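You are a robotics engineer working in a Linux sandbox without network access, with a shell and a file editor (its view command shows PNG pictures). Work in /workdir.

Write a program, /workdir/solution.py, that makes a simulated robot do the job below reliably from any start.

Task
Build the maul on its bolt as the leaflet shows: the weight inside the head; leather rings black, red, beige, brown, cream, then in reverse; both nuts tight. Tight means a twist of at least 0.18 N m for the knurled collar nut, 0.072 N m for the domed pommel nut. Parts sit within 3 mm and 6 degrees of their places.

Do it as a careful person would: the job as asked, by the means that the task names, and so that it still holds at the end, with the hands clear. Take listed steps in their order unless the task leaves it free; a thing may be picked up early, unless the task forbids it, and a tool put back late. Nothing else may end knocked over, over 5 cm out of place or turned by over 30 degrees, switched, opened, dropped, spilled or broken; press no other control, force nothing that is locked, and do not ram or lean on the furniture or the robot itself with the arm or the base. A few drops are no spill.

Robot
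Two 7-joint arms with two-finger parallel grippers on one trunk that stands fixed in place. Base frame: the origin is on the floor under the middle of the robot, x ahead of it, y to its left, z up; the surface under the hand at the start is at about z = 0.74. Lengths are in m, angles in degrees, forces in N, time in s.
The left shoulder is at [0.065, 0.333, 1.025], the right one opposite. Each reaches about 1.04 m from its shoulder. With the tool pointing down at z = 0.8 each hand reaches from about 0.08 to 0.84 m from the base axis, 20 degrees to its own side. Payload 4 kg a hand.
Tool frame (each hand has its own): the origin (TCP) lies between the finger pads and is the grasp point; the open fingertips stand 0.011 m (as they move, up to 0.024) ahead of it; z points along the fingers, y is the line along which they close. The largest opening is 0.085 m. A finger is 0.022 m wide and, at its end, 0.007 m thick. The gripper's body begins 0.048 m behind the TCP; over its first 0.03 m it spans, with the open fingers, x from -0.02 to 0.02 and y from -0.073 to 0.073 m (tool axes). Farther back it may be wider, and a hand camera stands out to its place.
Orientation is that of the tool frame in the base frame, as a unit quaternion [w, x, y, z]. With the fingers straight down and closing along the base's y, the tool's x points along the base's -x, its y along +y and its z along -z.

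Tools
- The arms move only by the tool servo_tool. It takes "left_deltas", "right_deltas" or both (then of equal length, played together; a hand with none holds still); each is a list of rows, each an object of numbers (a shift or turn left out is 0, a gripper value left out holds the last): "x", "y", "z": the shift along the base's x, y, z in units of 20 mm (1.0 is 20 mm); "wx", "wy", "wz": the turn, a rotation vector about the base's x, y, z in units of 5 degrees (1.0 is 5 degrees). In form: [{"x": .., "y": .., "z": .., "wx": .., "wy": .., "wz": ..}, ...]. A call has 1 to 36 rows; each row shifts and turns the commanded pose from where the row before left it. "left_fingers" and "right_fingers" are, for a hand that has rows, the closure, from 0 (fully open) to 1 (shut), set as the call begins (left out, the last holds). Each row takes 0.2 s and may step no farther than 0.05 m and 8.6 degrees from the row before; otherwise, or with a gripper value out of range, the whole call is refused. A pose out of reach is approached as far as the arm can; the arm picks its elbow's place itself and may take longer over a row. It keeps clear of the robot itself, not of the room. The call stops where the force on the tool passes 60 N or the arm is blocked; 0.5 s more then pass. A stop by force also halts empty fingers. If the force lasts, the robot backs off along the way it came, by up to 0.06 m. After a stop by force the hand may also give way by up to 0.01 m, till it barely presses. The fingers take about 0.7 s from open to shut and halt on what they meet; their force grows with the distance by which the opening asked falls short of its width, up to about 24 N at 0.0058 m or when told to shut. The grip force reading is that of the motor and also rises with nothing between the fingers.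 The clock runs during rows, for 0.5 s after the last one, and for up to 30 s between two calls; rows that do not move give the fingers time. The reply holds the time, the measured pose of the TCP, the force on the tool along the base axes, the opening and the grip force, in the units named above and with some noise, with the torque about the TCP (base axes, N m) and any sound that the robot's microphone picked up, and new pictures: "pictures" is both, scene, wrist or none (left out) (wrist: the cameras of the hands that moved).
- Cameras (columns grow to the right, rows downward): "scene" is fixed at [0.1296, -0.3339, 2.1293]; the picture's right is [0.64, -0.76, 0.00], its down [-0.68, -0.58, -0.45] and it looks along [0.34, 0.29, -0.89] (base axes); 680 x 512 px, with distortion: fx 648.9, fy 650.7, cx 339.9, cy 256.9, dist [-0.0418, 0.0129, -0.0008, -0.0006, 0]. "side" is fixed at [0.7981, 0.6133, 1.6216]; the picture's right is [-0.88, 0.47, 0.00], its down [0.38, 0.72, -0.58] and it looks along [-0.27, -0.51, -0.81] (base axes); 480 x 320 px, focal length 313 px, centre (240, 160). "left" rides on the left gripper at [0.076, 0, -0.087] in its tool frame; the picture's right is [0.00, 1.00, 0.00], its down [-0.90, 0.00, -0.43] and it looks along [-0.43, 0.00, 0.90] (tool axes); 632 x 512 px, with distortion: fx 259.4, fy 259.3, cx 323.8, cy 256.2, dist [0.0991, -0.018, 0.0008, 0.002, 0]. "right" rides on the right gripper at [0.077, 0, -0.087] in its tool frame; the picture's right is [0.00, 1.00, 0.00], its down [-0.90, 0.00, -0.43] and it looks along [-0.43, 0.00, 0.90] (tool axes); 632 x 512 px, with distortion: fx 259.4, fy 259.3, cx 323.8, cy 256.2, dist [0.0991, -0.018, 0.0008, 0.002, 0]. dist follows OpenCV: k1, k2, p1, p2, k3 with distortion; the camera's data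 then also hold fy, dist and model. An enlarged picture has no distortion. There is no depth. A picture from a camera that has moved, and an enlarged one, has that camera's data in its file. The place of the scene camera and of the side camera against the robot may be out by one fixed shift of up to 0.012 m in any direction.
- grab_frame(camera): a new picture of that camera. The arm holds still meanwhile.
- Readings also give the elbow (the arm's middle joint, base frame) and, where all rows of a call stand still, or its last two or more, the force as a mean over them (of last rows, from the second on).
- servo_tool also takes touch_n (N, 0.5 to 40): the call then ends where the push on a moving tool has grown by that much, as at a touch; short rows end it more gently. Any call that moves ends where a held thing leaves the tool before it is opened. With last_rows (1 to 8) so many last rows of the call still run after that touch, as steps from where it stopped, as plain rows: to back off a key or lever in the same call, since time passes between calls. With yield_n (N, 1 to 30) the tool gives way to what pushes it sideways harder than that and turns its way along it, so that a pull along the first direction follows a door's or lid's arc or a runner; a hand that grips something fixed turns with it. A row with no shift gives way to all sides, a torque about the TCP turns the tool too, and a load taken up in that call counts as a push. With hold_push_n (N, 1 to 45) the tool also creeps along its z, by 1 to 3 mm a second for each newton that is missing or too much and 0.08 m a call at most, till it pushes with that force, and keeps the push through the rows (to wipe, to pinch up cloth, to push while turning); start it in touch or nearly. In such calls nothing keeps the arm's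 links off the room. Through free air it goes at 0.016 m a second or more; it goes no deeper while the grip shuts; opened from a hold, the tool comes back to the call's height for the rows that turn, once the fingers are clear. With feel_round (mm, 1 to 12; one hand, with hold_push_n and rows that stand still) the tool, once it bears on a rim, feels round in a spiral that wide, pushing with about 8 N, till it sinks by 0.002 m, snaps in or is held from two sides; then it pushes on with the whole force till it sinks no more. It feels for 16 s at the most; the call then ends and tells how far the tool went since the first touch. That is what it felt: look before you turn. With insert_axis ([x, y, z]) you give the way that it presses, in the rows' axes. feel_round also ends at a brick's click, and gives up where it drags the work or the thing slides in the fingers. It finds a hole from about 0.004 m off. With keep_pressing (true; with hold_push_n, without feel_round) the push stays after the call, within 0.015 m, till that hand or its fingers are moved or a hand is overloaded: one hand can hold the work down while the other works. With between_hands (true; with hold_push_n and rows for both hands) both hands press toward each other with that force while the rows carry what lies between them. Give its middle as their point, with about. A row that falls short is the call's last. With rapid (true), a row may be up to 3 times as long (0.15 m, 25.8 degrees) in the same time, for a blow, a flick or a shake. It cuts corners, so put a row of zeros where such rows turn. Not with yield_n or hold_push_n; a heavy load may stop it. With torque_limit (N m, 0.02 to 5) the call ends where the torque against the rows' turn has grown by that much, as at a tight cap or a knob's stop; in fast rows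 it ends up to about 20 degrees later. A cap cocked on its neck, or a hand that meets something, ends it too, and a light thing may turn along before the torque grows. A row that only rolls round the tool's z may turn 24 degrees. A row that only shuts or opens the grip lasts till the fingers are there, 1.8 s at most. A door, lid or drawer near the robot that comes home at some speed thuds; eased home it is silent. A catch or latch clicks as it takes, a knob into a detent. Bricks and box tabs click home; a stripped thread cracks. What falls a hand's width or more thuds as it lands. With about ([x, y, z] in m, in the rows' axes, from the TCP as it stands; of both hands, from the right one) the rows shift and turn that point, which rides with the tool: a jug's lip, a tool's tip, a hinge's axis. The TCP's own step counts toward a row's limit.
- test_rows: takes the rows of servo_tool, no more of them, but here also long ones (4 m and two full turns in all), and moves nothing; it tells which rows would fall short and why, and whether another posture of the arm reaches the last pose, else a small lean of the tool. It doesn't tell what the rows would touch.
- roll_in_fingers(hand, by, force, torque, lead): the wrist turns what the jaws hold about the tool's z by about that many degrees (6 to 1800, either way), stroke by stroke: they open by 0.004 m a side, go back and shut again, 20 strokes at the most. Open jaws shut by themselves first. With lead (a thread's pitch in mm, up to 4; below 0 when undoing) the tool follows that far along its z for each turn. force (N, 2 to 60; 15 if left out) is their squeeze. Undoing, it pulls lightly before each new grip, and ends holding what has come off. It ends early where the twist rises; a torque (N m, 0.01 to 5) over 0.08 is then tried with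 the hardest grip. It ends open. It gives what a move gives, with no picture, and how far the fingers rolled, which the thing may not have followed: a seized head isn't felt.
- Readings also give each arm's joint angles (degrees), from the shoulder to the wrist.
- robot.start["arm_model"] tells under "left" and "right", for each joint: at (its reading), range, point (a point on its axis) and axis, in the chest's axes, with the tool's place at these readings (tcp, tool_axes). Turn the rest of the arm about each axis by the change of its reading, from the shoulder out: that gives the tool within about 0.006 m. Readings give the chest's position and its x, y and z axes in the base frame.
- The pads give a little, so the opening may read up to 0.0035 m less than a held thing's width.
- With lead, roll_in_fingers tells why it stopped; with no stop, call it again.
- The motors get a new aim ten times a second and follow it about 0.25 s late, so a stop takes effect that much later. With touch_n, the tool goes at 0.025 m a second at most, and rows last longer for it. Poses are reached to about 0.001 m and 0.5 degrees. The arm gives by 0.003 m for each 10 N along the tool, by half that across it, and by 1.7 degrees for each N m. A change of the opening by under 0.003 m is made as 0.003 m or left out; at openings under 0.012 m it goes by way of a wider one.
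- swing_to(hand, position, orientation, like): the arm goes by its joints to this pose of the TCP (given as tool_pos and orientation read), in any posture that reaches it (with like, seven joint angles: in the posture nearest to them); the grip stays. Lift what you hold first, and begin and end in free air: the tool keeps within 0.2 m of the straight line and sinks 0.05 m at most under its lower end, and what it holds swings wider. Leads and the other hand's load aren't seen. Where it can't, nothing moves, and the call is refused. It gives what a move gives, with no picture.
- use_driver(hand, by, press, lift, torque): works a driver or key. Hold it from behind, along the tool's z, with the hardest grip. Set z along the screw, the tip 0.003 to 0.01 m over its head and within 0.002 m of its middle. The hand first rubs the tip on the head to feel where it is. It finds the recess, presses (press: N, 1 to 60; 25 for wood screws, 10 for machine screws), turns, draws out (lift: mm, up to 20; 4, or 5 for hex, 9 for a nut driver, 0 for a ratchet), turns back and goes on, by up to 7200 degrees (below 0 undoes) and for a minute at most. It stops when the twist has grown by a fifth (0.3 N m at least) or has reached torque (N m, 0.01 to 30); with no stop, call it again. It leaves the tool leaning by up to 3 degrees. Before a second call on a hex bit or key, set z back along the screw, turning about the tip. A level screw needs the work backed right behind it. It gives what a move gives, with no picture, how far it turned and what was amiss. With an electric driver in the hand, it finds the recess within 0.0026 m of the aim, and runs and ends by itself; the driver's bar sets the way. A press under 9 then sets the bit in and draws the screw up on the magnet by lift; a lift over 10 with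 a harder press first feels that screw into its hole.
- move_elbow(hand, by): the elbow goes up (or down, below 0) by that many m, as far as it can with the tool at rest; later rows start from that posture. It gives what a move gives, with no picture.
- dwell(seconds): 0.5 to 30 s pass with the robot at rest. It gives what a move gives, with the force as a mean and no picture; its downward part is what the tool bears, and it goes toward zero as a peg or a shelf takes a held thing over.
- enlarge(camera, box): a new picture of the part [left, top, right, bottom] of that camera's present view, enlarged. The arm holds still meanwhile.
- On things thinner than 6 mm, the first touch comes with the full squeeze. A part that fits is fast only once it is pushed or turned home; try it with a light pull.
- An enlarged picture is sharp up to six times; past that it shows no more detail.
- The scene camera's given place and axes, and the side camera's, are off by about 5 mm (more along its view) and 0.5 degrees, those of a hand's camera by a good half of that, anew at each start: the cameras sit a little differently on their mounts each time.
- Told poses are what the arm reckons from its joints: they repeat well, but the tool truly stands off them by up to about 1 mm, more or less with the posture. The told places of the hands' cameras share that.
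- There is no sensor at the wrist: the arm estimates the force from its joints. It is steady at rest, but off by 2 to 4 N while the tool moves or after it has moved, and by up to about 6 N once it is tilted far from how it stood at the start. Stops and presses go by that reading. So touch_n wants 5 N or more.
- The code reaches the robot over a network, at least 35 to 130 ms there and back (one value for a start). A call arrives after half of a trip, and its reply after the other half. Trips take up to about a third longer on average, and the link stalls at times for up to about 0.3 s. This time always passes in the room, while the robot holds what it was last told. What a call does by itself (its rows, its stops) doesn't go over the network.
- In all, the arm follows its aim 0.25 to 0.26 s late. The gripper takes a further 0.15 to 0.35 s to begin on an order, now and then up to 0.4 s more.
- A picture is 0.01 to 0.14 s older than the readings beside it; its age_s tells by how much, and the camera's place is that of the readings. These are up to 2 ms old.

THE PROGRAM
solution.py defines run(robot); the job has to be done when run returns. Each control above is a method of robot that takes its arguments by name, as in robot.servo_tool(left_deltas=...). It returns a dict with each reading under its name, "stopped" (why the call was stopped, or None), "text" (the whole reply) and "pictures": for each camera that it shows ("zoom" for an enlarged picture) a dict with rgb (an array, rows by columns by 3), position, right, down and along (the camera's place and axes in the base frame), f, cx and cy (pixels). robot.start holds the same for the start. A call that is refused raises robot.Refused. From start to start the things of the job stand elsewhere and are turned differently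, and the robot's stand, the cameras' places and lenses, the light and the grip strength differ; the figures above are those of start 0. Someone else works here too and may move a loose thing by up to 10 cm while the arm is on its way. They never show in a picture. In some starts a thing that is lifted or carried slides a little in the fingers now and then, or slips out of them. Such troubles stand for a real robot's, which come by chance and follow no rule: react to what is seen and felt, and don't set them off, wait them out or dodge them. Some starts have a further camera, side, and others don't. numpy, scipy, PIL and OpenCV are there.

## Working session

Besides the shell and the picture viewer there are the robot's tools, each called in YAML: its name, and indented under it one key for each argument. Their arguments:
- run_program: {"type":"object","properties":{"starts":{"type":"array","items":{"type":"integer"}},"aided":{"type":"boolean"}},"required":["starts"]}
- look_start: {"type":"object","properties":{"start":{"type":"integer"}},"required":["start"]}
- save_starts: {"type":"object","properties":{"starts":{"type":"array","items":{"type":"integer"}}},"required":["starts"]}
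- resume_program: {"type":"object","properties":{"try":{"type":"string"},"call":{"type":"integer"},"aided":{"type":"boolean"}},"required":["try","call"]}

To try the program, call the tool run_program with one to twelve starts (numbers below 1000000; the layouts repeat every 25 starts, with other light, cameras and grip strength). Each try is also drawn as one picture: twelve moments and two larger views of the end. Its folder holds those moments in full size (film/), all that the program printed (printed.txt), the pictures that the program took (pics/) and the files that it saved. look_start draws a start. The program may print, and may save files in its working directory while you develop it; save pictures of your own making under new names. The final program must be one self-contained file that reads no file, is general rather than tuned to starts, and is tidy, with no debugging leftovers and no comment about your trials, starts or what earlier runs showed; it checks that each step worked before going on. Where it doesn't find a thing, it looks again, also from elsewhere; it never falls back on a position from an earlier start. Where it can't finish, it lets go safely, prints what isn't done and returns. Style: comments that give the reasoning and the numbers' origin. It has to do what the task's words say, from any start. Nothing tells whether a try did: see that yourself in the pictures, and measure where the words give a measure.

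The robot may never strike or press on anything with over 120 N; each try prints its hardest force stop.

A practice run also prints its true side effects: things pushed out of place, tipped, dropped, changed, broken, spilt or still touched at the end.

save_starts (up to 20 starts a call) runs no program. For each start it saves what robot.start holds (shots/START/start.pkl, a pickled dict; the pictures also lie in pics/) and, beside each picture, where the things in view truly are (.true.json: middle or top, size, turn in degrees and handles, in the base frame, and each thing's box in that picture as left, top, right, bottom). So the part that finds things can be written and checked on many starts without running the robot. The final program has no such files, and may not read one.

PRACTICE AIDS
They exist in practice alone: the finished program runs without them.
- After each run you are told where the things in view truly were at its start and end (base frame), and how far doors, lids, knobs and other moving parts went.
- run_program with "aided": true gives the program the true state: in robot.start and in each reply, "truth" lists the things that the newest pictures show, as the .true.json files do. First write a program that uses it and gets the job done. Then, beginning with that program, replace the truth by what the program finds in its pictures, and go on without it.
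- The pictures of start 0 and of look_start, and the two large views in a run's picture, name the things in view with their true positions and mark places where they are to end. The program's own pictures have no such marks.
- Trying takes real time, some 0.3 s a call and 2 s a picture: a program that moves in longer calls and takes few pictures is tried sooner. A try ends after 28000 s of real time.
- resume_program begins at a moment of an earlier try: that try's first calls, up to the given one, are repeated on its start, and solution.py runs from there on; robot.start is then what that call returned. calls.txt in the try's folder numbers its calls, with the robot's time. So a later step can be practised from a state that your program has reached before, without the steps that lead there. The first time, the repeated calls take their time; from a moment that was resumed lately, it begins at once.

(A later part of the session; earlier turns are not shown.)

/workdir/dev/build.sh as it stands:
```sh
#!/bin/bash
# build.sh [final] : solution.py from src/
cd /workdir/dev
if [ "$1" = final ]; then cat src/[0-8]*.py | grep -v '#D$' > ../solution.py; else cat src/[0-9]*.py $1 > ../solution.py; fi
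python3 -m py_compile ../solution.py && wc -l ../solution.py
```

```bash
cd /workdir; cat dev/src/50_arm.py dev/src/60_grasp.py
```

```text
# --------------------------------------------------------------------------- the arms

class Chain:
    """The kinematics of one arm, to choose postures and to foresee where a move ends."""

    def __init__(self, start, hand):
        model = start["arm_model"][hand]
        chest = Pose(np.array(start["chest position"]), np.array(start["chest axes"]).T)
        self.reference = np.array(model["at"])
        self.low, self.high = np.array(model["range"]).T
        self.points = chest.to_base(np.array(model["point"]))
        self.axes = unit(np.array(model["axis"]) @ chest.axes.T)
        self.tool = Pose(chest.to_base(np.array(model["tcp"])), chest.axes @ np.array(model["tool_axes"]).T)
        self.shoulder = self.points[1]
        self.side = 1 if hand == "left" else -1

    def forward(self, joints):
        """The tool's pose, and each joint's place and axis."""
        turn, shift, points, axes = np.eye(3), np.zeros(3), [], []
        for point, axis, angle in zip(self.points, self.axes, np.radians(joints - self.reference)):
            points.append(turn @ point + shift)
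            axes.append(turn @ axis)
            own = rotation(axis * angle)
            shift, turn = shift + turn @ (point - own @ point), turn @ own
        return Pose(turn @ self.tool.position + shift, turn @ self.tool.axes), np.array(points), np.array(axes)

    def step(self, joints, goal, wish=np.zeros(7)):
        """The least joint motion toward a pose, plus as much of a wish as leaves the tool alone."""
        pose, points, axes = self.forward(joints)
        # A radian counts as 0.3 m, the length of the hand.
        miss = np.append(goal.position - pose.position, 0.3 * cv2.Rodrigues(goal.axes @ pose.axes.T)[0])
        jacobian = np.vstack([np.cross(axes, pose.position - points).T, 0.3 * axes.T])
        inverse = jacobian.T @ np.linalg.inv(jacobian @ jacobian.T + 1e-4 * np.eye(6))
        change = np.degrees(inverse @ miss) + wish - inverse @ jacobian @ wish
        return joints + change * min(1, 20 / (abs(change).max() + 1e-9)), np.linalg.norm(miss)

    def allows(self, joints):
        return np.all((joints > self.low + 4) & (joints < self.high - 4)) and joints[3] > 14

    def posture(self, pose):
        """Joint angles for a pose with the elbow up and the limbs least twisted, or None."""
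        wrist = pose.position - 0.31 * pose.axes[:, 2] - self.shoulder
        for roll in (0, 90, -90):
            joints = np.array([-self.side * azimuth_of(wrist), 25, 0, 85, 0, 50, roll])
            for count in range(50):
                wish = -joints * [0, 0, 0.4, 0, 0.06, 0, 0] if count < 25 else np.zeros(7)
                joints, miss = self.step(joints, pose, wish)
                joints = np.clip(joints, self.low + 5, self.high - 5)
                if count >= 25 and miss < 0.2 * MM and self.allows(joints):
                    return joints
        return None

    def follow(self, joints, poses):
        """The postures that servo_tool passes along some poses, or None if it would fall short."""
        passed = []
        for goal in poses:
            begin = self.forward(joints)[0]
            count = int(np.linalg.norm(goal.position - begin.position) / 0.02 + begin.angle_to(goal) / 4) + 1
            for share in np.arange(1, count + 1) / count:
                for _ in range(3):
                    joints, miss = self.step(joints, begin.toward(goal, share))
                if miss > MM or not self.allows(joints):
                    return None
                passed.append(joints)
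        return passed


class Arm:
    """One arm with its gripper and camera."""

    def __init__(self, robot, hand):
        self.robot, self.hand = robot, hand
        self.chain = Chain(robot.start, hand)
        self.read(robot.start)
        self.aim = self.pose            # rows count from the commanded pose, so it is tracked
        self.load = None                # the Hold, while a part is in the fingers
        self.wall = -np.inf             # y of the wall on the right, once it has been seen
        self.offset = np.zeros(3)
        self.lens = robot.grab_frame(camera=hand)["pictures"][hand]
        camera = View(self.lens)
        self.mount = Pose(self.pose.to_tool(camera.eye), self.pose.axes.T @ camera.axes.T)

    def read(self, reply):
        w, x, y, z = reply[self.hand + "_orientation"]
        self.pose = Pose(np.array(reply[self.hand + "_tool_pos"]), Rotation.from_quat([x, y, z, w]).as_matrix())
        self.width = reply[self.hand + "_gripper_width"]
        self.twist = reply[self.hand + "_moment"][2]
        self.joints = np.array(reply[self.hand + "_joint angles"])
        self.reply = reply  #D

    def finish(self, reply):
        """Takes in the reply to a move. Returns whether the move ran to its end."""
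        self.read(reply)
        if reply["stopped"]:
            self.aim = self.pose
            note(self.hand, "STOP", reply["stopped"][:110], self.pose.position, reply[self.hand + "_wrist_force"])  #D
        for l in reply["text"].split("\n"):  #D
            if not l.startswith(("left", "right", "chest", "t:", "stopped")): note("TEXT", l[:150])  #D
        if self.load and abs(self.width - self.load.kind.diameter) > 4 * MM:
            name, self.load = self.load.kind.name, None
            raise Setback(f"the {name} slipped out of the fingers")
        return not reply["stopped"]

    def row_to(self, pose):
        """The row from the commanded pose to another. The robot takes rows to the nearest
        0.1 mm, so they are rounded here, where the next row can make up for it."""
        shift = np.round(pose.position - self.aim.position, 4)
        turn = np.round(np.degrees(rotation_vector(pose.axes @ self.aim.axes.T)), 1)
        self.aim = Pose(self.aim.position + shift, rotation(np.radians(turn)) @ self.aim.axes)
        return dict(zip(("x", "y", "z", "wx", "wy", "wz"), np.append(shift / 0.02, turn / 5).tolist()))

    def go(self, *poses, speed=0.15, turn_rate=35, **options):
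        """Moves in straight lines through some poses; a row lasts 0.2 s."""
        path = []
        for begin, end in zip((self.aim,) + poses, poses):
            seconds = max(np.linalg.norm(end.position - begin.position) / speed, begin.angle_to(end) / turn_rate)
            count = int(seconds / 0.2 - 1e-3) + 1
            path += [begin.toward(end, row / count) for row in range(1, count + 1)]
        for first in range(0, len(path), 36):
            rows = [self.row_to(pose) for pose in path[first:first + 36]]
            if not self.finish(self.robot.servo_tool(**{self.hand + "_deltas": rows}, **options)):
                return False
        if np.linalg.norm(self.aim.position - self.pose.position) > 1.6 * MM: note("   miss", (self.pose.position - self.aim.position) * 1000, len(path), speed)  #D
        return True

    def jaws(self, width, rows=1):
        """Opens or shuts the fingers. The squeeze takes about three rows to build up."""
        closure = float(np.clip(1 - width / FULL_OPEN, 0, 1))
        self.finish(self.robot.servo_tool(**{self.hand + "_deltas": [{"x": 0}] * rows,
                                             self.hand + "_fingers": closure}))

    def grip(self, hold, rows=3):
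        self.jaws(0, rows)
        if abs(self.width - hold.kind.diameter) > 2.5 * MM:
            raise Setback(f"the fingers shut to {self.width / MM:.1f} mm on the {hold.kind.name}")
        self.load = hold

    def let_go(self, width):
        self.load = None
        self.jaws(width)

    def has_room(self, joints):
        """Whether elbow and wrist, 0.05 m thick, keep off the wall and off the mast in the robot's middle."""
        x, y, _ = self.chain.forward(joints)[1][3:].T
        return np.all(y > self.wall + 0.09) and np.all(np.hypot(x, y) > 0.16)

    def reaches(self, pose, *onward):
        """Whether the arm can swing to above a pose, come down to it and go on from there."""
        joints = self.chain.posture(pose.at_least(CRUISE))
        passed = None if joints is None else self.chain.follow(joints, [pose, *onward])
        return passed is not None and all(self.has_room(joints) for joints in [joints] + passed[::2])

    def rise(self):
        low = self.aim.position[2] < CRUISE - MM
        if low and not self.go(self.aim.at_height(CRUISE), speed=0.15 if self.load else 0.22):
            raise Setback(f"the {self.hand} arm was stopped on its way up")

    def swing(self, pose, joints, halvings=3):
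        """Goes by the joints to a pose and posture. Returns whether it got there."""
        x, y, z, w = Rotation.from_matrix(pose.axes).as_quat().tolist()
        try:
            reply = self.robot.swing_to(hand=self.hand, position=pose.position.tolist(),
                                        orientation=[w, x, y, z], like=joints.tolist())
        except self.robot.Refused:
            note("swing refused", halvings, self.joints, joints)  #D
            # With a load, the robot finds no way for some wide swings that it will make by halves.
            halfway = (self.joints + joints) / 2
            stage = self.chain.forward(halfway)[0].at_least(CRUISE)
            return halvings > 0 and self.swing(stage, halfway, halvings - 1) and self.swing(pose, joints, halvings - 1)
        self.aim = pose
        return self.finish(reply)

    def travel(self, pose):
        """Goes straight up, across at cruising height into a fresh posture, and straight down."""
        self.rise()
        joints = self.chain.posture(pose.at_least(CRUISE))
        arrived = joints is not None and self.swing(pose.at_least(CRUISE), joints)
        if arrived and pose.position[2] < CRUISE:
            arrived = self.go(pose)
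        if not arrived or np.linalg.norm(self.pose.position - pose.position) > 6 * MM:
            self.aim = self.pose
            raise Setback(f"the {self.hand} arm did not get to where it was sent")

    def shift_to(self, pose, speed=0.15):
        """Goes straight to a pose that is near, and over the top to any other."""
        if np.linalg.norm(pose.position - self.aim.position) < 0.1 and pose.angle_to(self.aim) < 16:
            self.go(pose, speed=speed)
        else:
            self.travel(pose)

    def bearing(self, point):
        """The azimuth from the shoulder to a point: the way the hand likes to lean there."""
        return azimuth_of(point - self.chain.shoulder)

    def view_of(self, picture):
        # A picture tells the pose of its moment, and more finely than the readings do.
        told = View(picture)
        axes = told.axes.T @ self.mount.axes.T
        self.pose = Pose(told.eye - axes @ self.mount.position, axes)
        told.eye = told.eye + self.offset @ told.axes
        return told

    def look(self):
        reply = self.robot.grab_frame(camera=self.hand)
        keep_truth(reply)  #D
        return self.view_of(reply["pictures"][self.hand])

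    def zoom(self, points, margin):
        """An enlarged picture of some points and of a margin (m) round them."""
        points = np.atleast_2d(points)
        local = (self.pose.to_tool(points) - self.mount.position) @ self.mount.axes
        pixels = self.lens["f"] * local[:, :2] / local[:, 2:] + (self.lens["cx"], self.lens["cy"])
        rim = self.lens["f"] * margin / local[:, 2:]
        low, high = (pixels - rim).min(axis=0), (pixels + rim).max(axis=0)
        # The box has the picture's shape. Past six times, enlarging shows nothing new.
        size = np.array(self.lens["rgb"].shape[1::-1])
        half = size * np.clip(((high - low) / size).max(), 1 / 6, 1) / 2
        middle = np.clip((low + high) / 2, half, size - half)
        box = np.round(np.append(middle - half, middle + half)).astype(int).tolist()
        reply = self.robot.enlarge(camera=self.hand, box=box)
        keep_truth(reply)  #D
        return self.view_of(reply["pictures"]["zoom"])


# --------------------------------------------------------------------------- grasps

SPARE = 10 * MM         # the jaws open this much wider than a part
LOW_THINGS = MAT + 22 * MM      # no part but the head and the weight stands higher, even propped


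def block(x, y, z, spacing):
    """A grid of points that fills a box given in mm, and its mirror image in y."""
    sides = [np.linspace(low, high, int((high - low) / spacing) + 2) for low, high in (x, y, z)]
    points = np.array(list(itertools.product(*sides))) * MM
    return np.vstack([points, points * [1, -1, 1]])


@functools.cache
def hand_shape(width):
    """The hand as points in the tool frame: the pads, and all the rest. The sizes are the
    task's where it gives them, else measured in pictures that one hand took of the other."""
    y, tip = width / 2 / MM, fingertip(width) / MM
    pads = block((-11, 11), (y, y + 7), (tip - 38, tip), 3.5)
    rest = np.vstack([
        block((-7.5, 7.5), (y + 7, y + 14), (tip - 45, tip - 14), 6),       # backs of the fingers
        block((-14, 14), (y, y + 31), (tip - 62, tip - 45), 9),             # links
        block((-20, 20), (0, min(y + 45, 73)), (-90, -48), 11),             # palm and knuckles
        block((-38, 38), (0, 38), (-140, -100), 13),                        # motor
        block((-55, -35), (0, 14), (-123, -85), 11),                        # box on its back
        block((65, 87), (0, 13), (-118, -87), 9), block((87, 99), (0, 13), (-112, -104), 9),    # camera
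        block((-45, 78), (0, 50), (-171, -139), 16),                        # housing on the wrist
        block((-47, 47), (0, 47), (-330, -171), 24)])                       # wrist
    return pads, rest


@dataclass
class Hold:
    """How a part sits in the fingers: its middle, and the tool's lean against its axis."""
    kind: Kind
    middle: np.ndarray      # tool frame
    lean: float

    @classmethod
    def planned(cls, kind, lean, depth, shy=0.0):
        """The hold with the pads' lowest corner `depth` under the part's middle.

        The hand leans so that the bolt, once through the part, passes in front of palm and
        camera. A leaning pad points down with a corner, and that corner goes beside the part's
        widest place; a steeper pad is nearly flat below and takes the part nearer its middle.
        With `shy`, the pads slide back along their front edge and reach that much less far
        past the part's axis, as they must to keep off the table when it lies on its side.
        """
        hold, way = cls(kind, np.zeros(3), lean), np.sign(lean)
        inward = (1 + 9 * max(0.0, 1 - abs(lean) / 30)) * MM + shy
        depth += shy * np.tan(np.radians(abs(lean)))
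        corner = np.array([-0.011 * way, 0, fingertip(kind.diameter)])
        hold.middle = corner + way * inward * hold.frame[:, 0] + depth * hold.frame[:, 2]
        return hold

    @property
    def frame(self):
        """The part's axes in the tool frame: ahead, left, up."""
        return leaning(0, self.lean).T

    def pose(self, centre, azimuth, axis=UP):
        """The tool's pose when the part is at `centre` and stands along `axis`."""
        tipping = rotation(unit(np.cross(UP, axis)) * np.radians(angle_between(UP, axis)))
        axes = tipping @ leaning(azimuth, self.lean)
        return Pose(centre - axes @ self.middle, axes)

    def overhang(self, on_side=False):
        """How far the pads reach below the part when it stands, or when it lies on its side."""
        ahead, _, up = ((hand_shape(self.kind.diameter)[0] - self.middle) @ self.frame).T
        return (np.sign(self.lean) * ahead).max() - self.kind.radius if on_side else -up.min() - self.kind.height / 2

    def clears_bolt(self, seat, gap=4 * MM):
        """Whether the part can be carried down to its seat with a gap between bolt and hand,
        and at a lean with which the arms reach the bolt."""
        local = (hand_shape(self.kind.diameter)[1] - self.middle) @ self.frame
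        beside = local[local[:, 2] < BOLT_TIP - seat + 1.5 * gap]
        return 27 < self.lean < 58 and self.overhang() < 6 * MM and np.all(np.hypot(*beside.T[:2]) > SHANK + gap)


def holds_for(kind, seat, on_side):
    """The holds worth trying, each with a cost. Those that don't clear the bolt cost more,
    since the part must then be set down and taken again; so do those that cover less of it."""
    deepest = 7 * MM if kind.height < 8 * MM else min(kind.height / 2 - 1.5 * MM, 6.5 * MM if kind.dome else 4.5 * MM)
    options = []
    for lean in (38, 50, 20, 0, -20, -35, -45):
        for less in np.arange(0, 9.1 * MM if on_side else deepest + 1.1 * MM, MM):
            hold = Hold.planned(kind, lean, deepest, shy=less) if on_side else Hold.planned(kind, lean, deepest - less)
            cost = (0 if hold.clears_bolt(seat, 9 * MM) else 3) + 0.5 * (lean == 50) + 0.3 * less / MM
            options.append((cost, hold))
    return options


def hold_on_bolt(kind, seat):
    """The hold for a part that is on the bolt: the pads clear of the part below, at the least lean that will do."""
    holds = [Hold.planned(kind, lean, min(kind.height / 2 - 2 * MM, 6.5 * MM)) for lean in (38, 42, 46, 50)]
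    return next((hold for hold in holds if hold.clears_bolt(seat, 8 * MM)), holds[-1])


class Terrain:
    """The height of everything on the table, for a hand that comes straight down."""

    def __init__(self, bench, things, posts):
        heights = np.where(things, LOW_THINGS, bench.floor).astype(np.float32)
        # Wall, leaflet and other furniture. On the robot's side the table merely ends.
        heights[bench.fixed & (bench.points[..., 0] > 0.33)] = CRUISE - 0.06
        for place, radius, top in posts:
            under = bench.within(place, radius)
            heights[under] = np.maximum(heights[under], top)
        self.cells = bench.cells
        self.near, self.wide = (cv2.dilate(heights, disc(margin)) for margin in (2.5 * MM, 8 * MM))

    def crowding(self, pose, width):
        """0 with 8 mm of room all round the hand, 1 with less round the pads, None if it won't fit."""
        crowded = False
        for opening in (width + SPARE, width):
            pads, rest = (pose.to_base(points) for points in hand_shape(opening))
            cells = self.cells(pads)
            if np.any(pads[:, 2] < self.near[cells] + 0.8 * MM) or np.any(rest[:, 2] < self.wide[self.cells(rest)] + 3 * MM):
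                return None
            crowded |= np.any(pads[:, 2] < self.wide[cells])
        return float(crowded)


def choose_pose(arm, holds, centre, tops, terrain, extra_cost=lambda pose: 0):
    """The cheapest pose that is free and in reach, with its hold, that has the part's middle
    at `centre` and its top toward one of the directions `tops`."""
    kind, bearing = holds[0][1].kind, arm.bearing(centre)
    options = []
    for (cost, hold), top, turn in itertools.product(holds, tops, range(0, 360, 15)):
        # Counting from the tilt's direction brings in the poses whose jaws close level.
        pose = hold.pose(centre, turn + (azimuth_of(top) if angle_between(top, UP) > 1 else bearing), top)
        jaw_line = pose.axes[:, 1]
        if pose.axes[2, 2] < -0.5 and abs(jaw_line[2]) < 0.55:      # up to 60 degrees of lean, 33 of roll
            sideways = wrapped(azimuth_of(jaw_line) + 90 - bearing)
            options.append((cost + (sideways / 90) ** 2 + 3 * abs(jaw_line[2]) + extra_cost(pose), pose, hold))
    queue = [(cost, number, False, pose, hold) for number, (cost, pose, hold) in enumerate(options)]
    heapq.heapify(queue)
    out_of_reach = []
    while queue and len(out_of_reach) < 60:
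        cost, number, checked, pose, hold = heapq.heappop(queue)
        if any(np.allclose(pose.axes, axes) for axes in out_of_reach):
            continue
        if checked:
            if arm.reaches(pose):
                return pose, hold
            out_of_reach.append(pose.axes)
        elif (crowding := terrain.crowding(pose, kind.diameter)) is not None:
            heapq.heappush(queue, (cost + 0.8 * crowding, number, True, pose, hold))
    return None


def measure_hold(view, tool, hold, tilt_play):
    """Refits a held part in a picture. Returns the hold as seen, and the fit's score."""
    kind = hold.kind
    model = part_edges(view, kind, ANY_EDGE)
    # Seen from above, a dome shows no tilt; and a part slides down the pads rather than up.
    leans = [hold.lean] if kind.dome else hold.lean + np.array([0, -1.5, 1.5]) * tilt_play
    guesses = [Fit(tool.to_base(hold.middle - sag * hold.frame[:, 2]), tool.axes @ Hold(kind, hold.middle, lean).frame[:, 2])
               for lean in leans for sag in (0, 3 * MM)]
    fits = [fit_edges(view, model, guess, [2 * MM, 2 * MM, 1 * MM], 0.1 if kind.dome else tilt_play, 1.5 * MM)
            for guess in guesses]
    # The hold as it was is given up only for a clearly better one.
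    fit = max(fits, key=lambda fit: fit.score + 0.02 * (fit is fits[0]))
    x, y, z = fit.axis @ tool.axes
    askew = abs(y) > np.sin(np.radians(6))      # pads that lie flat on a part leave it no tilt this way
    return Hold(kind, tool.to_tool(fit.centre), np.degrees(np.arctan2(x, -z))), 0 if askew else fit.score
```

```bash
cd /workdir; sed -n 1,330p dev/src/70_job.py
```

```text
# --------------------------------------------------------------------------- the job

TWIST = 0.27            # N m at which a stroke on a nut stops: 1.5 times what the collar needs
SEATED = 4 * MM         # a picture gives a height to 1 or 2 mm; a part that hangs is 5 mm up or more


def seat_heights():
    """The height of each part's middle in the finished maul, in the leaflet's order."""
    top, seats = BOLT_HEAD, []
    for kind in ORDER:
        seats.append(top + kind.height / 2)
        top += 0 if kind is WEIGHT else kind.height     # the head goes round the weight
    return seats


class Job:
    def __init__(self, robot):
        self.robot = robot
        self.left, self.right = self.arms = [Arm(robot, "left"), Arm(robot, "right")]
        self.bench = Bench()
        self.tips = {}          # the bolt's tip as each hand reckons it; they differ by up to 2 mm
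        self.tall = {}          # where head and weight stand while they are loose
        self.wide = None        # the newest wide picture
        self.step = 0           # how many parts are on
        self.hint = None        # where the part in hand was last, should it get lost
        self.failed = []        # grasps that did not work on the present part
        self.threading = None   # the arm that has brought the present part over the bolt
        self.thread_left = 0.0  # how far the present nut has yet to run down, by the count of its turns
        self.tight = False      # whether it has been tightened
        self.new_top = None     # the way that the end faces which is to be the top of a nut laid on its side

    @property
    def kind(self):
        return ORDER[self.step]

    @property
    def seat(self):
        return seat_heights()[self.step]

    # ---- looking about

    def park(self, arm):
        """Takes an arm to its own side of the table, out of the other's way."""
        y = 0.0 if self.bench.bolt is None else self.bench.bolt[1]
        pose = Pose(np.array([0.40, y + arm.chain.side * 0.34, CRUISE]), leaning(0, 12))
        if np.linalg.norm(arm.aim.position - pose.position) > 0.01 or arm.aim.angle_to(pose) > 2:
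            arm.travel(pose)

    def take(self, arm):
        self.park(self.right if arm is self.left else self.left)
        return arm

    def arm_for(self, point):
        return self.left if point[1] > self.bench.bolt[1] else self.right

    def look_at(self, arm, point, short=0.09):
        """Brings the camera over a place, a little short of it, and renews the map there."""
        bearing = arm.bearing(point)
        distance = max(apart(point, arm.chain.shoulder) - short, 0.33)      # nearer, the elbow won't fold
        for back, lean in itertools.product((0, 0.06, 0.12, 0.2), (25, 35, 12) if distance > 0.37 else (12,)):
            pose = Pose(at_height(arm.chain.shoulder + (distance - back) * heading(bearing), CRUISE), leaning(bearing, lean))
            if arm.reaches(pose):
                arm.travel(pose)
                break
        if arm.width < FULL_OPEN - 2 * MM:
            arm.let_go(FULL_OPEN)
        self.wide = arm.look()
        self.bench.update(self.wide)

    def calibrate(self, arm):
        """Measures the camera's offset, at a place where the fingertips have bare table behind them."""
        tips = np.array([[0, side * 0.046, fingertip(FULL_OPEN)] for side in (1, -1)])
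        results = []
        for shift in ([0, 0, 0], [0.05, 0.04, 0], [-0.04, -0.05, 0], [0.1, 0, 0]):
            arm.travel(Pose(np.array([0.56, arm.chain.side * 0.28, CRUISE]) + shift, leaning(0, 28)))
            arm.jaws(FULL_OPEN)
            offset, score = camera_offset(arm.zoom(arm.pose.to_base(tips), 0.016), arm.pose)
            note("calib", arm.hand, offset * 1000, score)  #D
            results.append((score, offset))
            results.sort(key=lambda result: -result[0])
            if len(results) > 1 and results[1][0] > 0.4 and np.linalg.norm(results[0][1] - results[1][1]) < 0.7 * MM:
                break
        score, arm.offset = results[0]
        if score < 0.3:
            raise Unfinished(f"the {arm.hand} camera does not show its fingertips")

    def survey(self):
        """Calibrates the cameras, maps the table and finds the bolt."""
        for arm in self.arms:
            self.park(arm)
        for arm in self.arms:
            self.calibrate(arm)
            self.bench.update(arm.look())
            self.park(arm)
            self.bench.update(arm.look())
        for place in (None, (0.65, 0.0), (0.5, 0.0), (0.8, 0.0)):
            if place:
                self.look_at(self.take(self.left), at_height(place, MAT))
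            if (jig := self.bench.find_jig()) is not None:
                break
        else:
            raise Unfinished("the jig with the bolt is nowhere to be seen")
        # The wall stands where the table ends on the right, abreast of the jig.
        row = self.bench.cells(jig)[0] - int(0.1 / CELL)
        beyond = self.bench.fixed[row] & (self.bench.points[row, :, 1] < jig[1] - 0.3)
        self.right.wall = self.bench.points[row, beyond, 1].max(initial=-1.0)
        note("jig", jig, "wall", self.right.wall)  #D
        self.bench.place_jig(jig)
        for arm in (self.right, self.left):
            self.locate_bolt(self.take(arm), jig)
        self.bench.place_jig(self.tips[self.left])

    def locate_bolt(self, arm, near):
        """Finds the bolt's tip from places just over it. Only a bright disc at the tip's
        height seems to be in the same place from all of them."""
        self.look_at(arm, near, short=0.035)
        self.bench.place_jig(near)
        bearing = arm.bearing(near)
        ahead, aside = heading(bearing), heading(bearing + 90)
        guess, found = at_height(near, BOLT_TIP), []
        for back, shift in ((0.04, 0.035), (0.04, -0.035), (0.02, 0), (0.06, 0), (0.02, 0.02), (0.02, -0.02)):
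            pose = Pose(guess + 0.04 * UP - back * ahead + shift * aside, leaning(bearing, 35))
            (arm.go if arm.aim.position[2] < CRUISE - MM else arm.travel)(pose)
            fit = fit_bolt_tip(arm.zoom(guess, 0.03), guess, 0.02)
            note("tip", fit.centre * 1000, fit.score)  #D
            if fit.score > 0.5:
                for other in found:
                    if apart(other, fit.centre) < 1.5 * MM:
                        self.tips[arm] = (other + fit.centre) / 2
                        return
                found.append(fit.centre)
        raise Unfinished("the bolt's tip is not to be seen in the jig")

    # ---- finding a part

    def identify(self, arm, kind, spot):
        """The pose of the part at a spot, if it is of this kind."""
        view = arm.zoom(spot, max(kind.radius, kind.height / 2) + 0.025)
        floors, colour = self.bench.floors(spot, kind), self.bench.colour_at(spot, kind)
        fit = fit_loose_part(view, kind, spot, floors)
        note("identify", kind.name, fit.centre * 1000, fit.tilt, fit.score, true(kind, fit.centre), "colour", colour * 100)  #D
        # The bare outline of a part on its side is matched by other things up to 0.42; only a
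        # glossy part shows so little of its own.
        if fit.score < (0.52 if fit.tilt > LYING and not kind.mirror else 0.45):
            return None
        # The rings all have one hole and nearly one size, so a part must also beat its rivals.
        for rival in dict.fromkeys(ORDER[self.step:-1]):
            if rival is not kind and rival.colour_cost(colour) < 10 and abs(rival.diameter - kind.diameter) < 6 * MM:
                lead = fit.score - fit_loose_part(view, rival, spot, floors, fit.axis).score
                if lead < 0.025 * (kind.colour_cost(colour) - rival.colour_cost(colour)):
                    note("  rather", rival.name, lead, colour)  #D
                    return None
        return fit

    def places_to_look(self, kind, refused):
        """Where the part was last, then what the map suggests, then all over the table."""
        visited = []

        def suggestions(count):
            for _ in range(count):
                if spots := away_from(self.bench.sightings(kind, self.hint), refused + visited):
                    visited.append(spots[0])
                    yield spots[0]

        if self.hint is not None:
            yield self.hint
        yield from suggestions(4)
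        for x, y in ((0.17, 0.17), (-0.05, 0.3), (-0.25, 0.12), (0.17, 0.45), (-0.25, 0.45), (0.0, 0.1), (0.35, 0.4), (0.0, 0.55)):
            for side in (1, -1):
                yield self.bench.bolt + [x, side * y, 0]
                yield from suggestions(1)

    def find(self, kind, passed_over=()):
        """Finds a loose part of this kind in fresh pictures. Returns the arm over it and its pose."""
        for short in (0.09, 0.03):      # a second round sees everything from elsewhere
            refused = list(passed_over)
            for place in self.places_to_look(kind, refused):
                arm = self.take(self.arm_for(place))
                self.look_at(arm, place, short)
                likeliest = away_from(self.bench.sightings(kind, self.hint), refused)[:3]
                in_view = [s for s in likeliest if apart(s, self.wide.eye) < 0.19 and self.bench.fresh[self.bench.cells(s)]]
                for spot in in_view[:2]:
                    if (fit := self.identify(arm, kind, spot)) is not None:
                        if kind in (HEAD, WEIGHT):
                            self.tall[kind] = fit
                        return arm, fit
                    refused.append(spot)
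        raise Unfinished(f"no {kind.name} is to be found")

    def terrain(self, kind=None, fit=None, with_bolt=True):
        """The obstacles, leaving out the part that is to be taken."""
        things = self.bench.thing & ~self.bench.within(self.bench.bolt, 0.045)
        if fit is not None:
            things &= ~self.bench.hidden_by(self.wide, kind.body(fit.centre, fit.axis))
            things = opened(things, disc(2.9 * MM))     # its blurred rim
        posts = []
        for other, place in self.tall.items():
            if other is not kind:
                body = other.body(place.centre, place.axis)
                posts.append((place.centre, max(apart(p, place.centre) for p in body), body[:, 2].max()))
        if with_bolt:
            posts += [(self.bench.bolt, 0.036, BOLT_HEAD), (self.bench.bolt, 0.010, BOLT_TIP + 5 * MM)]
            posts += [(self.bench.bolt, done.radius + 2 * MM, z + done.height / 2)
                      for done, z in zip(ORDER[:self.step], seat_heights())]
        return Terrain(self.bench, things, posts)

    # ---- taking a part and setting it down

    def tops(self, fit):
        """The directions that may count as up when the present part is taken."""
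        if fit.tilt > UPTURNED:
            return [-fit.axis]
        if fit.tilt < LYING or self.kind.dome:
            return [fit.axis]
        return [end for end in (fit.axis, -fit.axis) if self.new_top is None or end @ self.new_top >= 0]

    def plan_grasp(self, arm, fit, stay=False):
        def extra_cost(pose):
            again = sum(apart(pose.position, old.position) < 0.03 and pose.angle_to(old) < 20 for old in self.failed)
            return 1.5 * again + (2 if stay and pose.angle_to(arm.aim) > 10 else 0)

        holds = holds_for(self.kind, self.seat, LYING <= fit.tilt <= UPTURNED)
        if fit.tilt > UPTURNED:     # from less lean, laying it on its side would take the camera to the table
            holds = [(cost + 3 * (hold.lean != 50), hold) for cost, hold in holds]
        return choose_pose(arm, holds, fit.centre, self.tops(fit), self.terrain(self.kind, fit), extra_cost)

    def find_and_plan(self, kind):
        """A part of this kind that one of the hands can get at, and the grasp for it."""
        passed_over = []
        while True:
            try:
                arm, fit = self.find(kind, passed_over)
            except Unfinished:
                if passed_over:
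                    raise Unfinished(f"the {kind.name} lies where no hand gets at it") from None
                raise
            for hand in (arm, self.right if arm is self.left else self.left):
                if plan := self.plan_grasp(hand, fit):
                    return self.take(hand), fit, plan
            passed_over.append(along_ray(self.wide.eye, fit.centre, MAT))

    def viewpoint(self, arm, fit, slant, like):
        """A free pose, as like another as may be, whose camera looks down on the present part
        from 0.21 m at a slant. The fingers then stay over 70 mm above it."""
        sight = 0.21 * leaning(0, slant)[:, 2]
        holds = [(0, Hold(self.kind, arm.mount.position + sight @ leaning(0, lean), lean)) for lean in (50, 38, 25) if lean < slant + 35]
        plan = choose_pose(arm, holds, fit.centre, [UP], self.terrain(self.kind, fit), lambda pose: pose.angle_to(like) / 15)
        if plan is None:
            raise Setback(f"there is no room for a close look at the {self.kind.name}")
        return plan[0]

    def look_closely(self, arm, fit, hover):
        """The present part's exact pose, from aslant and then from where the hand hovers over it.
        The two lines of sight cross at its height, and so tell what it lies on."""
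        kind, sightings = self.kind, [fit]
        if hover.axes[2, 0] < -0.1:     # a camera on the hand's lower side is too near to see all of the part
            hover = self.viewpoint(arm, fit, 6, Pose(hover.position, leaning(arm.bearing(fit.centre), 38)))
        for pose in (self.viewpoint(arm, fit, 28, hover), hover):
            arm.shift_to(pose)
            view = arm.zoom(kind.body(fit.centre, fit.axis), 0.016)
            seen = refit_loose_part(view, kind, sightings[-1])
            note("closer", seen.centre * 1000, seen.tilt, seen.score, true(kind, seen.centre))  #D
            if seen.score < 0.38:
                raise Setback(f"the {kind.name} is no longer where it was")
            sightings.append(seen)
        foot = crossing(*sightings[1:])[2] - kind.low_point(seen.tilt)
        floor = min([TABLE, MAT] + self.bench.floors(seen.centre, kind), key=lambda z: abs(z - foot))
        note("  foot", foot * 1000, floor * 1000)  #D
        return fit_loose_part(view, kind, seen.centre, [floor if abs(floor - foot) < 4 * MM else foot], seen.axis)

    def pick(self):
        """Takes the present part up and looks at how it sits. Returns the arm if that will do
        for the bolt; else the part is set down so that it can be taken better."""
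        kind = self.kind
        arm, fit, (pose, hold) = self.find_and_plan(kind)
        self.hint = fit.centre
        arm.jaws(kind.diameter + SPARE)
        fit = self.look_closely(arm, fit, pose.moved(0.055 * UP))
        note("final", fit.centre * 1000, fit.tilt, fit.score, true(kind, fit.centre))  #D
        if not (plan := self.plan_grasp(arm, fit, stay=True)):
            raise Setback(f"there is no room round the {kind.name}")
        pose, hold = plan
        note("grasp", arm.hand, "az", wrapped(azimuth_of(pose.axes[:, 1]) + 90 - arm.bearing(fit.centre)), "lean", hold.lean, "roll", pose.axes[2, 1], "overhang", hold.overhang() * 1000)  #D
        self.failed.append(pose)
        arm.shift_to(pose.moved(0.045 * UP), speed=0.06)
        if not arm.go(arm.aim.moved(-0.045 * UP), speed=0.025, touch_n=9) and arm.pose.position[2] > pose.position[2] + 1.5 * MM:
            raise Setback(f"the fingers met something beside the {kind.name}")
        arm.grip(hold)
        self.tall.pop(kind, None)
        arm.go(arm.aim.moved(0.05 * UP), speed=0.06)
        self.failed.pop()
        self.new_top = None
        if fit.tilt > UPTURNED:
            self.set_down(arm, on_side=True)
            return None
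        view = arm.zoom(arm.pose.to_base(kind.body(hold.middle, hold.frame[:, 2])), 0.008)
        seen, score = measure_hold(view, arm.pose, hold, 4)
        note("in hand", (seen.middle - hold.middle) @ hold.frame * 1000, seen.lean, score, "w", arm.width, true(kind, arm.pose.to_base(seen.middle)))  #D
        if score > 0.3:
            arm.load = seen
            # A dome hides its tilt, so it is sure to sit straight only if it was taken standing.
            if seen.clears_bolt(self.seat) and not (kind.dome and fit.tilt > 0):
                return arm
        self.set_down(arm)
        return None

    def set_down(self, arm, on_side=False):
        """Puts the part in hand on a free, level spot: upright, or on its side. One hold can
        tip a part by a quarter turn at most, so turning it over goes by way of its side."""
        hold, bench = arm.load, self.bench
        room = ndimage.distance_transform_edt(~(bench.thing | bench.fixed | bench.jig)) * CELL
        level = cv2.dilate(bench.floor, disc(0.04)) == cv2.erode(bench.floor, disc(0.04))
        handy = bench.bolt + [-0.1, arm.chain.side * 0.15, 0]
        merit = np.where(level, np.minimum(room, 0.075), 0) - 0.1 * np.linalg.norm(bench.points - at_height(handy, MAT), axis=2)
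        lift = (hold.kind.radius if on_side else hold.kind.height / 2) + max(hold.overhang(on_side) + MM, 0.5 * MM)
        terrain = self.terrain()
        for cell in peaks(merit, 20, 0.0)[:8]:
            centre = at_height(bench.points[cell], bench.floor[cell] + lift)
            # Lying across the arm, the part can be taken from either end.
            tops = [heading(arm.bearing(centre) + turn) for turn in (90, -90, 65, -65)] if on_side else [UP]
            if plan := choose_pose(arm, [(0, hold)], centre + MM * UP, tops, terrain):
                break
        else:
            raise Setback(f"there is no room to set the {hold.kind.name} down")
        note("set down at", centre, "lean", hold.lean, "side", on_side)  #D
        arm.travel(plan[0].moved(0.03 * UP))
        self.hint, self.new_top = centre, -plan[0].axes @ hold.frame[:, 2] if on_side else None
        arm.go(plan[0].moved(-1.5 * MM * UP), speed=0.02, touch_n=7)
```

```bash
cd /workdir; sed -n 331,640p dev/src/70_job.py; cat dev/src/90_debug.py
```

```text
        arm.let_go(hold.kind.diameter + SPARE)
        arm.go(arm.aim.moved(0.05 * UP), speed=0.08)

    # ---- at the bolt

    def azimuths_at_bolt(self, arm, hold):
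        """The sides from which the hand can work at the bolt, and between which it can swing
        round it: the longest unbroken run within 51 degrees of the way from the shoulder."""
        bearing, centre = arm.bearing(self.tips[arm]), at_height(self.tips[arm], self.seat + 5 * MM)
        terrain = self.terrain(hold.kind, with_bolt=False)

        def is_free(turn):
            poses = [hold.pose(centre, bearing + part) for part in np.linspace(0, turn, abs(turn) // 17 + 1)]
            return terrain.crowding(poses[-1], hold.kind.diameter) is not None and arm.reaches(*poses)

        run = max((list(run) for free, run in itertools.groupby(range(-51, 52, 17), is_free) if free), key=len, default=[])
        if len(run) < (3 if hold.kind in THREADS else 1):
            raise Setback("the hand has no room at the bolt")
        return bearing + np.array(run)

    def bolt_azimuth(self, arm, hold):
        """The handiest of those sides that leaves, for a nut, room for a first stroke."""
        azimuths = self.azimuths_at_bolt(arm, hold)[2 if hold.kind in THREADS else 0:]
        return min(azimuths, key=lambda azimuth: abs(azimuth - arm.bearing(self.tips[arm])))

    def line_up(self, arm, azimuth):
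        """Brings the held part's hole over the bolt's tip, 3 mm above it.

        Part and tip are measured in one picture, so the errors of camera and arm cancel.
        For that picture the part is held beside the tip, on the side away from the camera.
        """
        hold, kind, tip = arm.load, arm.load.kind, self.tips[arm]
        over = (kind.height / 2 + 12 * MM) * UP
        away = np.sign((hold.middle - arm.mount.position) @ hold.frame[:, 0]) * heading(azimuth)
        beyond = hold.pose(tip + over + (kind.radius + 9 * MM) * away, azimuth)
        if self.threading:
            self.withdraw(arm)
            arm.go(beyond, speed=0.06)
        else:
            arm.travel(beyond)
        self.hint = at_height(tip, MAT)
        view = arm.zoom(np.vstack([arm.pose.to_base(kind.body(hold.middle, hold.frame[:, 2])), tip]), 0.011)
        seen, score = measure_hold(view, arm.pose, hold, 3)
        end = refit_bolt_tip(view, tip)
        if end.score < 0.45:
            end = refit_bolt_tip(view, fit_bolt_tip(view, tip, 0.012).centre)
        note("line up", (seen.middle - hold.middle) @ hold.frame * 1000, seen.lean, score, "tip", (end.centre - tip) * 1000, end.score)  #D
        if score < 0.25 or not seen.clears_bolt(self.seat):
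            raise Setback(f"the {kind.name} has shifted in the fingers")
        arm.load = seen
        if end.score < 0.45:
            self.set_down(arm)
            self.find_bolt_again(arm)
            raise Setback("the bolt's tip was not where it had been")
        self.tips[arm], self.threading = end.centre, arm
        arm.go(*(seen.pose(end.centre + lift, azimuth) for lift in (over, over - 9 * MM * UP)), speed=0.05)

    def find_bolt_again(self, arm):
        self.look_at(arm, self.bench.bolt, short=0.035)
        jig = self.bench.find_jig()
        for hand in (self.right, self.left):
            self.locate_bolt(self.take(hand), self.bench.bolt if jig is None else jig)

    def carry_to_height(self, arm, z, speed, force=9):
        """Raises or lowers the held part's middle. Returns how far off a touch stopped it, if one did."""
        free = arm.go(arm.aim.moved((z - arm.pose.to_base(arm.load.middle)[2]) * UP), speed=speed, touch_n=force)
        return 0 if free else abs(arm.pose.to_base(arm.load.middle)[2] - z)

    def withdraw(self, arm):
        """Draws the held part off the bolt. The jig stands loose, so a part that sticks is left on."""
        kind = arm.load.kind
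        if self.carry_to_height(arm, BOLT_TIP + kind.height / 2 + 12 * MM, 0.025, 12) > 8 * MM:
            arm.let_go(kind.diameter + SPARE)
            raise Setback(f"the {kind.name} sticks on the bolt")
        self.threading = None

    def thread(self, arm):
        """Slides the held part down the bolt as far as it goes without turning."""
        kind, half = arm.load.kind, arm.load.kind.height / 2
        azimuth = self.bolt_azimuth(arm, arm.load)
        for _ in range(4):
            self.line_up(arm, azimuth)
            if kind in THREADS:     # a little past where the thread begins, so that it is felt
                goal = self.seat + THREADS[kind][1] - MM
            else:
                goal = self.seat + max(arm.load.overhang() + MM, 0.7 * MM)
            # Slowly where the hole meets an edge: the tip, the shoulder and, for the head, the weight.
            edges = [BOLT_TIP, SHOULDER] + [BOLT_HEAD + PLATE.height + WEIGHT.height] * (kind is HEAD)
            legs = [(z + half + dz, speed, 9) for z in edges for dz, speed in ((3 * MM, 0.025), (-5 * MM, 0.008))][1:]
            last = (goal, 0.008, 6) if kind in THREADS else (goal, 0.025, 9)
            for z, speed, force in [leg for leg in legs if leg[0] > goal + 2 * MM] + [last]:
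                short = self.carry_to_height(arm, z, speed, force)
                note("  lowered", z * 1000, "short", short * 1000, "F", arm.reply[arm.hand + "_wrist_force"], true(kind, arm.pose.to_base(arm.load.middle)))  #D
                if short > 1.5 * MM:
                    break
            if z + short < goal + (3.5 if kind in THREADS else 2) * MM:
                return
        raise Setback(f"the {kind.name} does not go down the bolt")

    def height_on_bolt(self, arm):
        """How high the present part is on the bolt, or None if it isn't seen on it from three sides."""
        kind, tip = self.kind, self.tips[arm]
        heights = self.seat + np.arange(-2, 30, 2) * MM
        for turn in (0, 35, -35):
            # From 0.1 m beside the bolt, a height shows as a shift. At 0.845 the fingers pass over any part.
            azimuth = arm.bearing(tip) + turn
            pose = Pose(at_height(tip, max(self.seat + 0.045, 0.845)) - 0.1 * heading(azimuth), leaning(azimuth, 35))
            if turn == 0 and apart(arm.aim.position, tip) < 0.03 and pose.angle_to(arm.aim) < 25:
                arm.go(arm.aim.at_height(pose.position[2]), pose, speed=0.1)
            else:
                arm.travel(pose)
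            view = arm.zoom(np.array([at_height(tip, z) for z in heights[[0, -1]]]), kind.radius + 0.012)
            fit = best_fit(view, part_edges(view, kind, ANY_EDGE), [Fit(at_height(tip, z), UP) for z in heights],
                           [0.7 * MM, 0.7 * MM, 1.5 * MM], 1, 0.8 * MM)
            note("on bolt", (fit.centre - at_height(tip, self.seat)) * 1000, fit.score, true(kind, fit.centre))  #D
            if fit.score > 0.33:
                return fit.centre[2]
        return None

    def take_on_bolt(self, arm, height):
        """Grips the present part where it sits on the bolt. Returns the hand's azimuth."""
        kind = self.kind
        hold = hold_on_bolt(kind, self.seat)
        azimuth = self.bolt_azimuth(arm, hold)
        pose = hold.pose(at_height(self.tips[arm], height), azimuth)
        arm.jaws(kind.diameter + SPARE)
        arm.travel(pose.moved(0.02 * UP))
        arm.go(pose, speed=0.025, touch_n=9)
        arm.grip(hold)
        return azimuth

    # ---- the nuts

    def stroke(self, arm, pivot, degrees, drop=0.0, rate=42, **options):
        """Swings the hand round the bolt; below 0 is clockwise, which screws a nut down."""
        start, shares = arm.aim, np.linspace(0, 1, int(abs(degrees) / (0.19 * rate)) + 2)[1:]
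        return arm.go(*(start.turned(pivot, degrees * share).moved(-drop * share * UP) for share in shares),
                      turn_rate=rate, **options)

    def regrip(self, arm, azimuth, run_up=0):
        """Swings the open hand back round the nut and grips it again."""
        centre = at_height(self.tips[arm], self.seat + max(self.thread_left, 0))
        hold, now = hold_on_bolt(self.kind, self.seat), azimuth_of(arm.aim.axes[:, 2])
        arm.go(hold.pose(centre, now))
        self.stroke(arm, centre, wrapped(azimuth - now) + run_up)
        if run_up:
            arm.go(hold.pose(centre, azimuth))
        arm.grip(hold, rows=2)

    def turn_nut(self, arm, degrees, rate, limit):
        """One stroke on the held nut, following it down its thread, and the fingers open.
        Returns the angle turned, and whether the twist stopped it."""
        pitch, before, centre = THREADS[self.kind][0], arm.pose, arm.pose.to_base(arm.load.middle)
        drop = np.clip(centre[2] - self.seat, 0, pitch * degrees / 360)
        free = self.stroke(arm, centre, -degrees, drop, rate, torque_limit=limit)
        turned = before.angle_to(arm.pose)
        self.thread_left -= pitch * turned / 360
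        if not free: note("stroke z", centre[2] * 1000, "left", self.thread_left * 1000, (THREADS[self.kind][1] - self.thread_left) / pitch * 360, turned, free, rate)  #D
        arm.let_go(self.kind.diameter + SPARE)
        return turned, not free

    def screw(self, arm, azimuth):
        """Screws the held nut down until it is tight.

        The bolt stands too far out of the collar for the wrist's roll, and an upright hand
        doesn't reach the top of a far bolt. So the whole hand swings round it, stroke by stroke.
        """
        kind, pitch = self.kind, THREADS[self.kind][0]
        low, high = self.azimuths_at_bolt(arm, hold_on_bolt(kind, self.seat))[[0, -1]]
        # A quick stroke has only a guard against jamming: the joints' friction reads as up to 0.5 N m.
        while self.thread_left > MM and self.turn_nut(arm, azimuth - low, 42, 0.8)[0] > 8:
            azimuth = high
            self.regrip(arm, azimuth)
        # That friction also stops a quarter of the slow strokes on a loose nut, though seldom at once.
        # On a tight nut most strokes stop, and in the rest the pads slip. So the stops are tallied, and
        # the more the count of turns says that the nut is home, the fewer of them it takes.
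        felt, places = 0, itertools.cycle((17, 34, 51))
        while felt < np.interp(self.thread_left / pitch, (-2, -1 / 12, 0), (0, 6, 12)):
            if arm.load is None:
                # The twist reads true only once the joints move the stroke's way: hence a run-up.
                azimuth = max(high - next(places), low + 11)
                self.regrip(arm, azimuth, run_up=6)
            turned, stopped = self.turn_nut(arm, min(azimuth - low, 30), 10, TWIST)
            felt = felt + (2 if turned < 8 else 1) if stopped else max(felt - 1, 0)
        if kind is COLLAR:
            # Its 0.18 N m is too near the reading's error to trust the stops alone. A last stroke takes
            # up the bolt's 6 degrees of play in the jig and goes on till the pads slip, at about 0.4 N m.
            self.regrip(arm, (low + high) / 2)
            self.turn_nut(arm, 16, 20, 0.8)
        self.tight = True

    # ---- step by step

    def clear_hands(self):
        """After a setback: nothing in the fingers, and both hands up."""
        for arm in self.arms:
            if arm.load and arm is self.threading:
                kind, height = arm.load.kind, arm.pose.to_base(arm.load.middle)[2]
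                if kind in THREADS and height < self.seat + THREADS[kind][1] + 2 * MM:
                    arm.let_go(kind.diameter + SPARE)       # it is on its thread
                else:
                    self.withdraw(arm)
            if arm.load:
                self.set_down(arm)
            if arm.aim.position[2] < CRUISE - MM:
                arm.let_go(max(arm.width, (self.kind.diameter if self.step < len(ORDER) else 0) + SPARE))
                arm.rise()

    def put_on(self):
        """Brings the present part from the table onto the bolt; a nut is given its first stroke."""
        self.threading = None
        if (arm := self.pick()) is None:
            return
        if self.kind in THREADS:
            self.thread_left, self.tight = THREADS[self.kind][1], False
            self.thread(arm)
            self.turn_nut(arm, 34, 42, 0.8)
        else:
            self.thread(arm)
            arm.let_go(self.kind.diameter + SPARE)

    def advance(self):
        """Looks where the present part is and takes it a stage further. Returns whether it is in its place."""
        kind, arm = self.kind, self.threading
        height = None if arm is None else self.height_on_bolt(self.take(arm))
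        if height is None:
            self.put_on()
        elif kind in THREADS and height < self.seat + self.thread_left - 1.5 * SEATED:
            # It has fallen past its thread, so it is the wrong way up; its two ends look alike.
            self.take_on_bolt(arm, height)
            self.withdraw(arm)
            self.set_down(arm, on_side=True)
        elif kind in THREADS and not (self.tight and height < self.seat + SEATED):
            self.thread_left, self.tight = max(self.thread_left, height - self.seat - SEATED), False
            azimuth = self.take_on_bolt(arm, height)
            checkpoint(self, "screw", arm.hand, azimuth)  #D
            self.screw(arm, azimuth)
        elif height > self.seat + SEATED:
            self.take_on_bolt(arm, height)
            self.carry_to_height(arm, self.seat, 0.008, 12)
            arm.let_go(kind.diameter + SPARE)
        else:
            return True
        return False

    def mount(self):
        """Puts the next part on."""
        self.hint = self.tall[self.kind].centre if self.kind in self.tall else None
        self.failed, self.threading, self.new_top = [], None, None
        troubled = False
        for _ in range(20):
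            try:
                if troubled:
                    self.clear_hands()
                    troubled = False
                if self.advance():
                    return
            except Setback as setback:
                print(f"Trying again: {setback}.")
                troubled = True
        raise Unfinished(f"the {self.kind.name} would not go on")

    def stand_back(self):
        """Leaves nothing in the fingers and takes both hands clear, as far as that can be done."""
        for _ in range(3):
            try:
                self.clear_hands()
                for arm in self.arms:
                    self.park(arm)
                return
            except (Setback, self.robot.Refused) as trouble:
                print(f"While standing back: {trouble}.")
        for arm in self.arms:
            if arm.load:        # no place was found for it, so it goes onto whatever is under the hand
                kind, arm.load = arm.load.kind, None
                arm.go(arm.aim.at_height(TABLE), speed=0.025, touch_n=7)
                arm.jaws(kind.diameter + SPARE)
                arm.go(arm.aim.at_least(CRUISE))

    def build(self):
        self.survey()
        for kind in (HEAD, WEIGHT):
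            self.find(kind)
        self.assemble()

    def assemble(self):
        while self.step < len(ORDER):
            note("=====", self.step, ORDER[self.step].name, self.left.reply["t"], self.right.reply["t"])  #D
            checkpoint(self, "step")  #D
            self.mount()
            self.step += 1


def run(robot):
    job = Job(robot)
    try:
        job.build()
        print("The maul is built and both nuts are tight.")
    except (Unfinished, Setback, robot.Refused) as trouble:
        print(f"Stopped: {trouble}. Not on the bolt: {', '.join(kind.name for kind in ORDER[job.step:])}.")
    job.stand_back()


TRUTH = []
def keep_truth(reply):
    if reply.get("truth"): TRUTH[:] = reply["truth"]
def true(kind, centre):
    key = dict(plate="plate", weight="weight", head="nylon", nut=kind.name.split()[0], washer="washer", ring=kind.name.split()[0])[kind.name.split()[-1]]
    things = [t for t in TRUTH if key in t["name"].split()]
    if not things: return ""
    t = min(things, key=lambda t: np.linalg.norm(np.array(t["centre"]) - centre))
    e = (centre - t["centre"]) * 1000
    return "{err %.1f %.1f %.1f tilt %s yaw %s}" % (*e, t.get("tilt", 0), t.get("yaw"))
def note(*items):
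    def f(x):
        if isinstance(x, (float, np.floating)): return "%.3g" % x if abs(x) < 10 else "%.1f" % x
        if isinstance(x, (np.ndarray, list)): return "[" + " ".join("%.3f" % v if np.abs(x).max() < 1.2 and np.abs(x).max() > 0.7 and len(x) == 3 and x[2] > 0.7 else "%.1f" % v for v in x) + "]"
        return str(x)
    with open("log.txt", "a") as out: _print(*map(f, items), file=out)
import builtins
_print = builtins.print
def print(text):
    note(text)
    if not text.startswith("Trying"): _print(text[:150])

import pickle, io, zlib
KINDS = {k.name: k for k in ORDER}
class _P(pickle.Pickler):
    def persistent_id(self, o):
        if isinstance(o, Kind): return ("kind", o.name)
        if o is self.robot: return ("robot",)
        if isinstance(o, type) and o.__name__ in ("Job","Arm","Bench","Chain","View","Pose","Fit","Hold"): return ("class", o.__name__)
class _U(pickle.Unpickler):
    def persistent_load(self, p):
        return KINDS[p[1]] if p[0] == "kind" else self.robot if p[0] == "robot" else globals()[p[1]]
def checkpoint(job, tag, *extra):
    t = max(a.reply["t"] for a in job.arms)
    for a in job.arms: a.reply = {k: v for k, v in a.reply.items() if k != "pictures"}
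    b = job.bench; keep = b.points, b.colour, b.slant
    b.points, b.colour, b.slant = None, b.colour.astype(np.float16), b.slant.astype(np.float16)
    wide = job.wide.rgb; job.wide.rgb = None
    f = io.BytesIO(); p = _P(f); p.robot = job.robot; p.dump((job, extra))
    b.points, b.colour, b.slant = keep; job.wide.rgb = wide
    open(f"ck_{job.step:02d}_{tag}.bin", "wb").write(zlib.compress(f.getvalue(), 1))
    note("checkpoint", job.step, tag, "t", t)
def restore(robot, blob):
    u = _U(io.BytesIO(zlib.decompress(blob))); u.robot = robot
    job, extra = u.load()
    b = job.bench; b.points = Bench().points; b.colour = b.colour.astype(float); b.slant = b.slant.astype(float)
    return job, extra
```

```bash
cd /workdir; cat > dev/sum.sh <<'E'
#!/bin/bash
# sum.sh RUNPREFIX : setbacks and nut strokes of each try
cd /workdir/runs
for d in $(ls -d $1_start* | sort -t t -k3 -n); do echo "--- $d $(tail -1 $d/log.txt | cut -c1-110)"; grep -E "Trying|While|=====|TEXT|^set down|Stopped" $d/log.txt | awk '/=====/{st=$2; next} /^set down/{$0="set down side "$NF} {sub("Trying again: ",""); c[st": "$0]++; if(c[st": "$0]==1) o[++n]=st": "$0} END{for(i=1;i<=n;i++) printf "   %s\n", c[o[i]]"x "o[i]}' | cut -c1-130; grep -E "^stroke|===== (5|4|16) " $d/log.txt | awk '/=====/{printf "| "; next} {printf "%s/%s ", int($6), int($7)} END{print ""}' | cut -c1-300; done
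E
dev/build.sh; tail -3 solution.py
```

```text
1740 ../solution.py
    job, extra = u.load()
    b = job.bench; b.points = Bench().points; b.colour = b.colour.astype(float); b.slant = b.slant.astype(float)
    return job, extra
```

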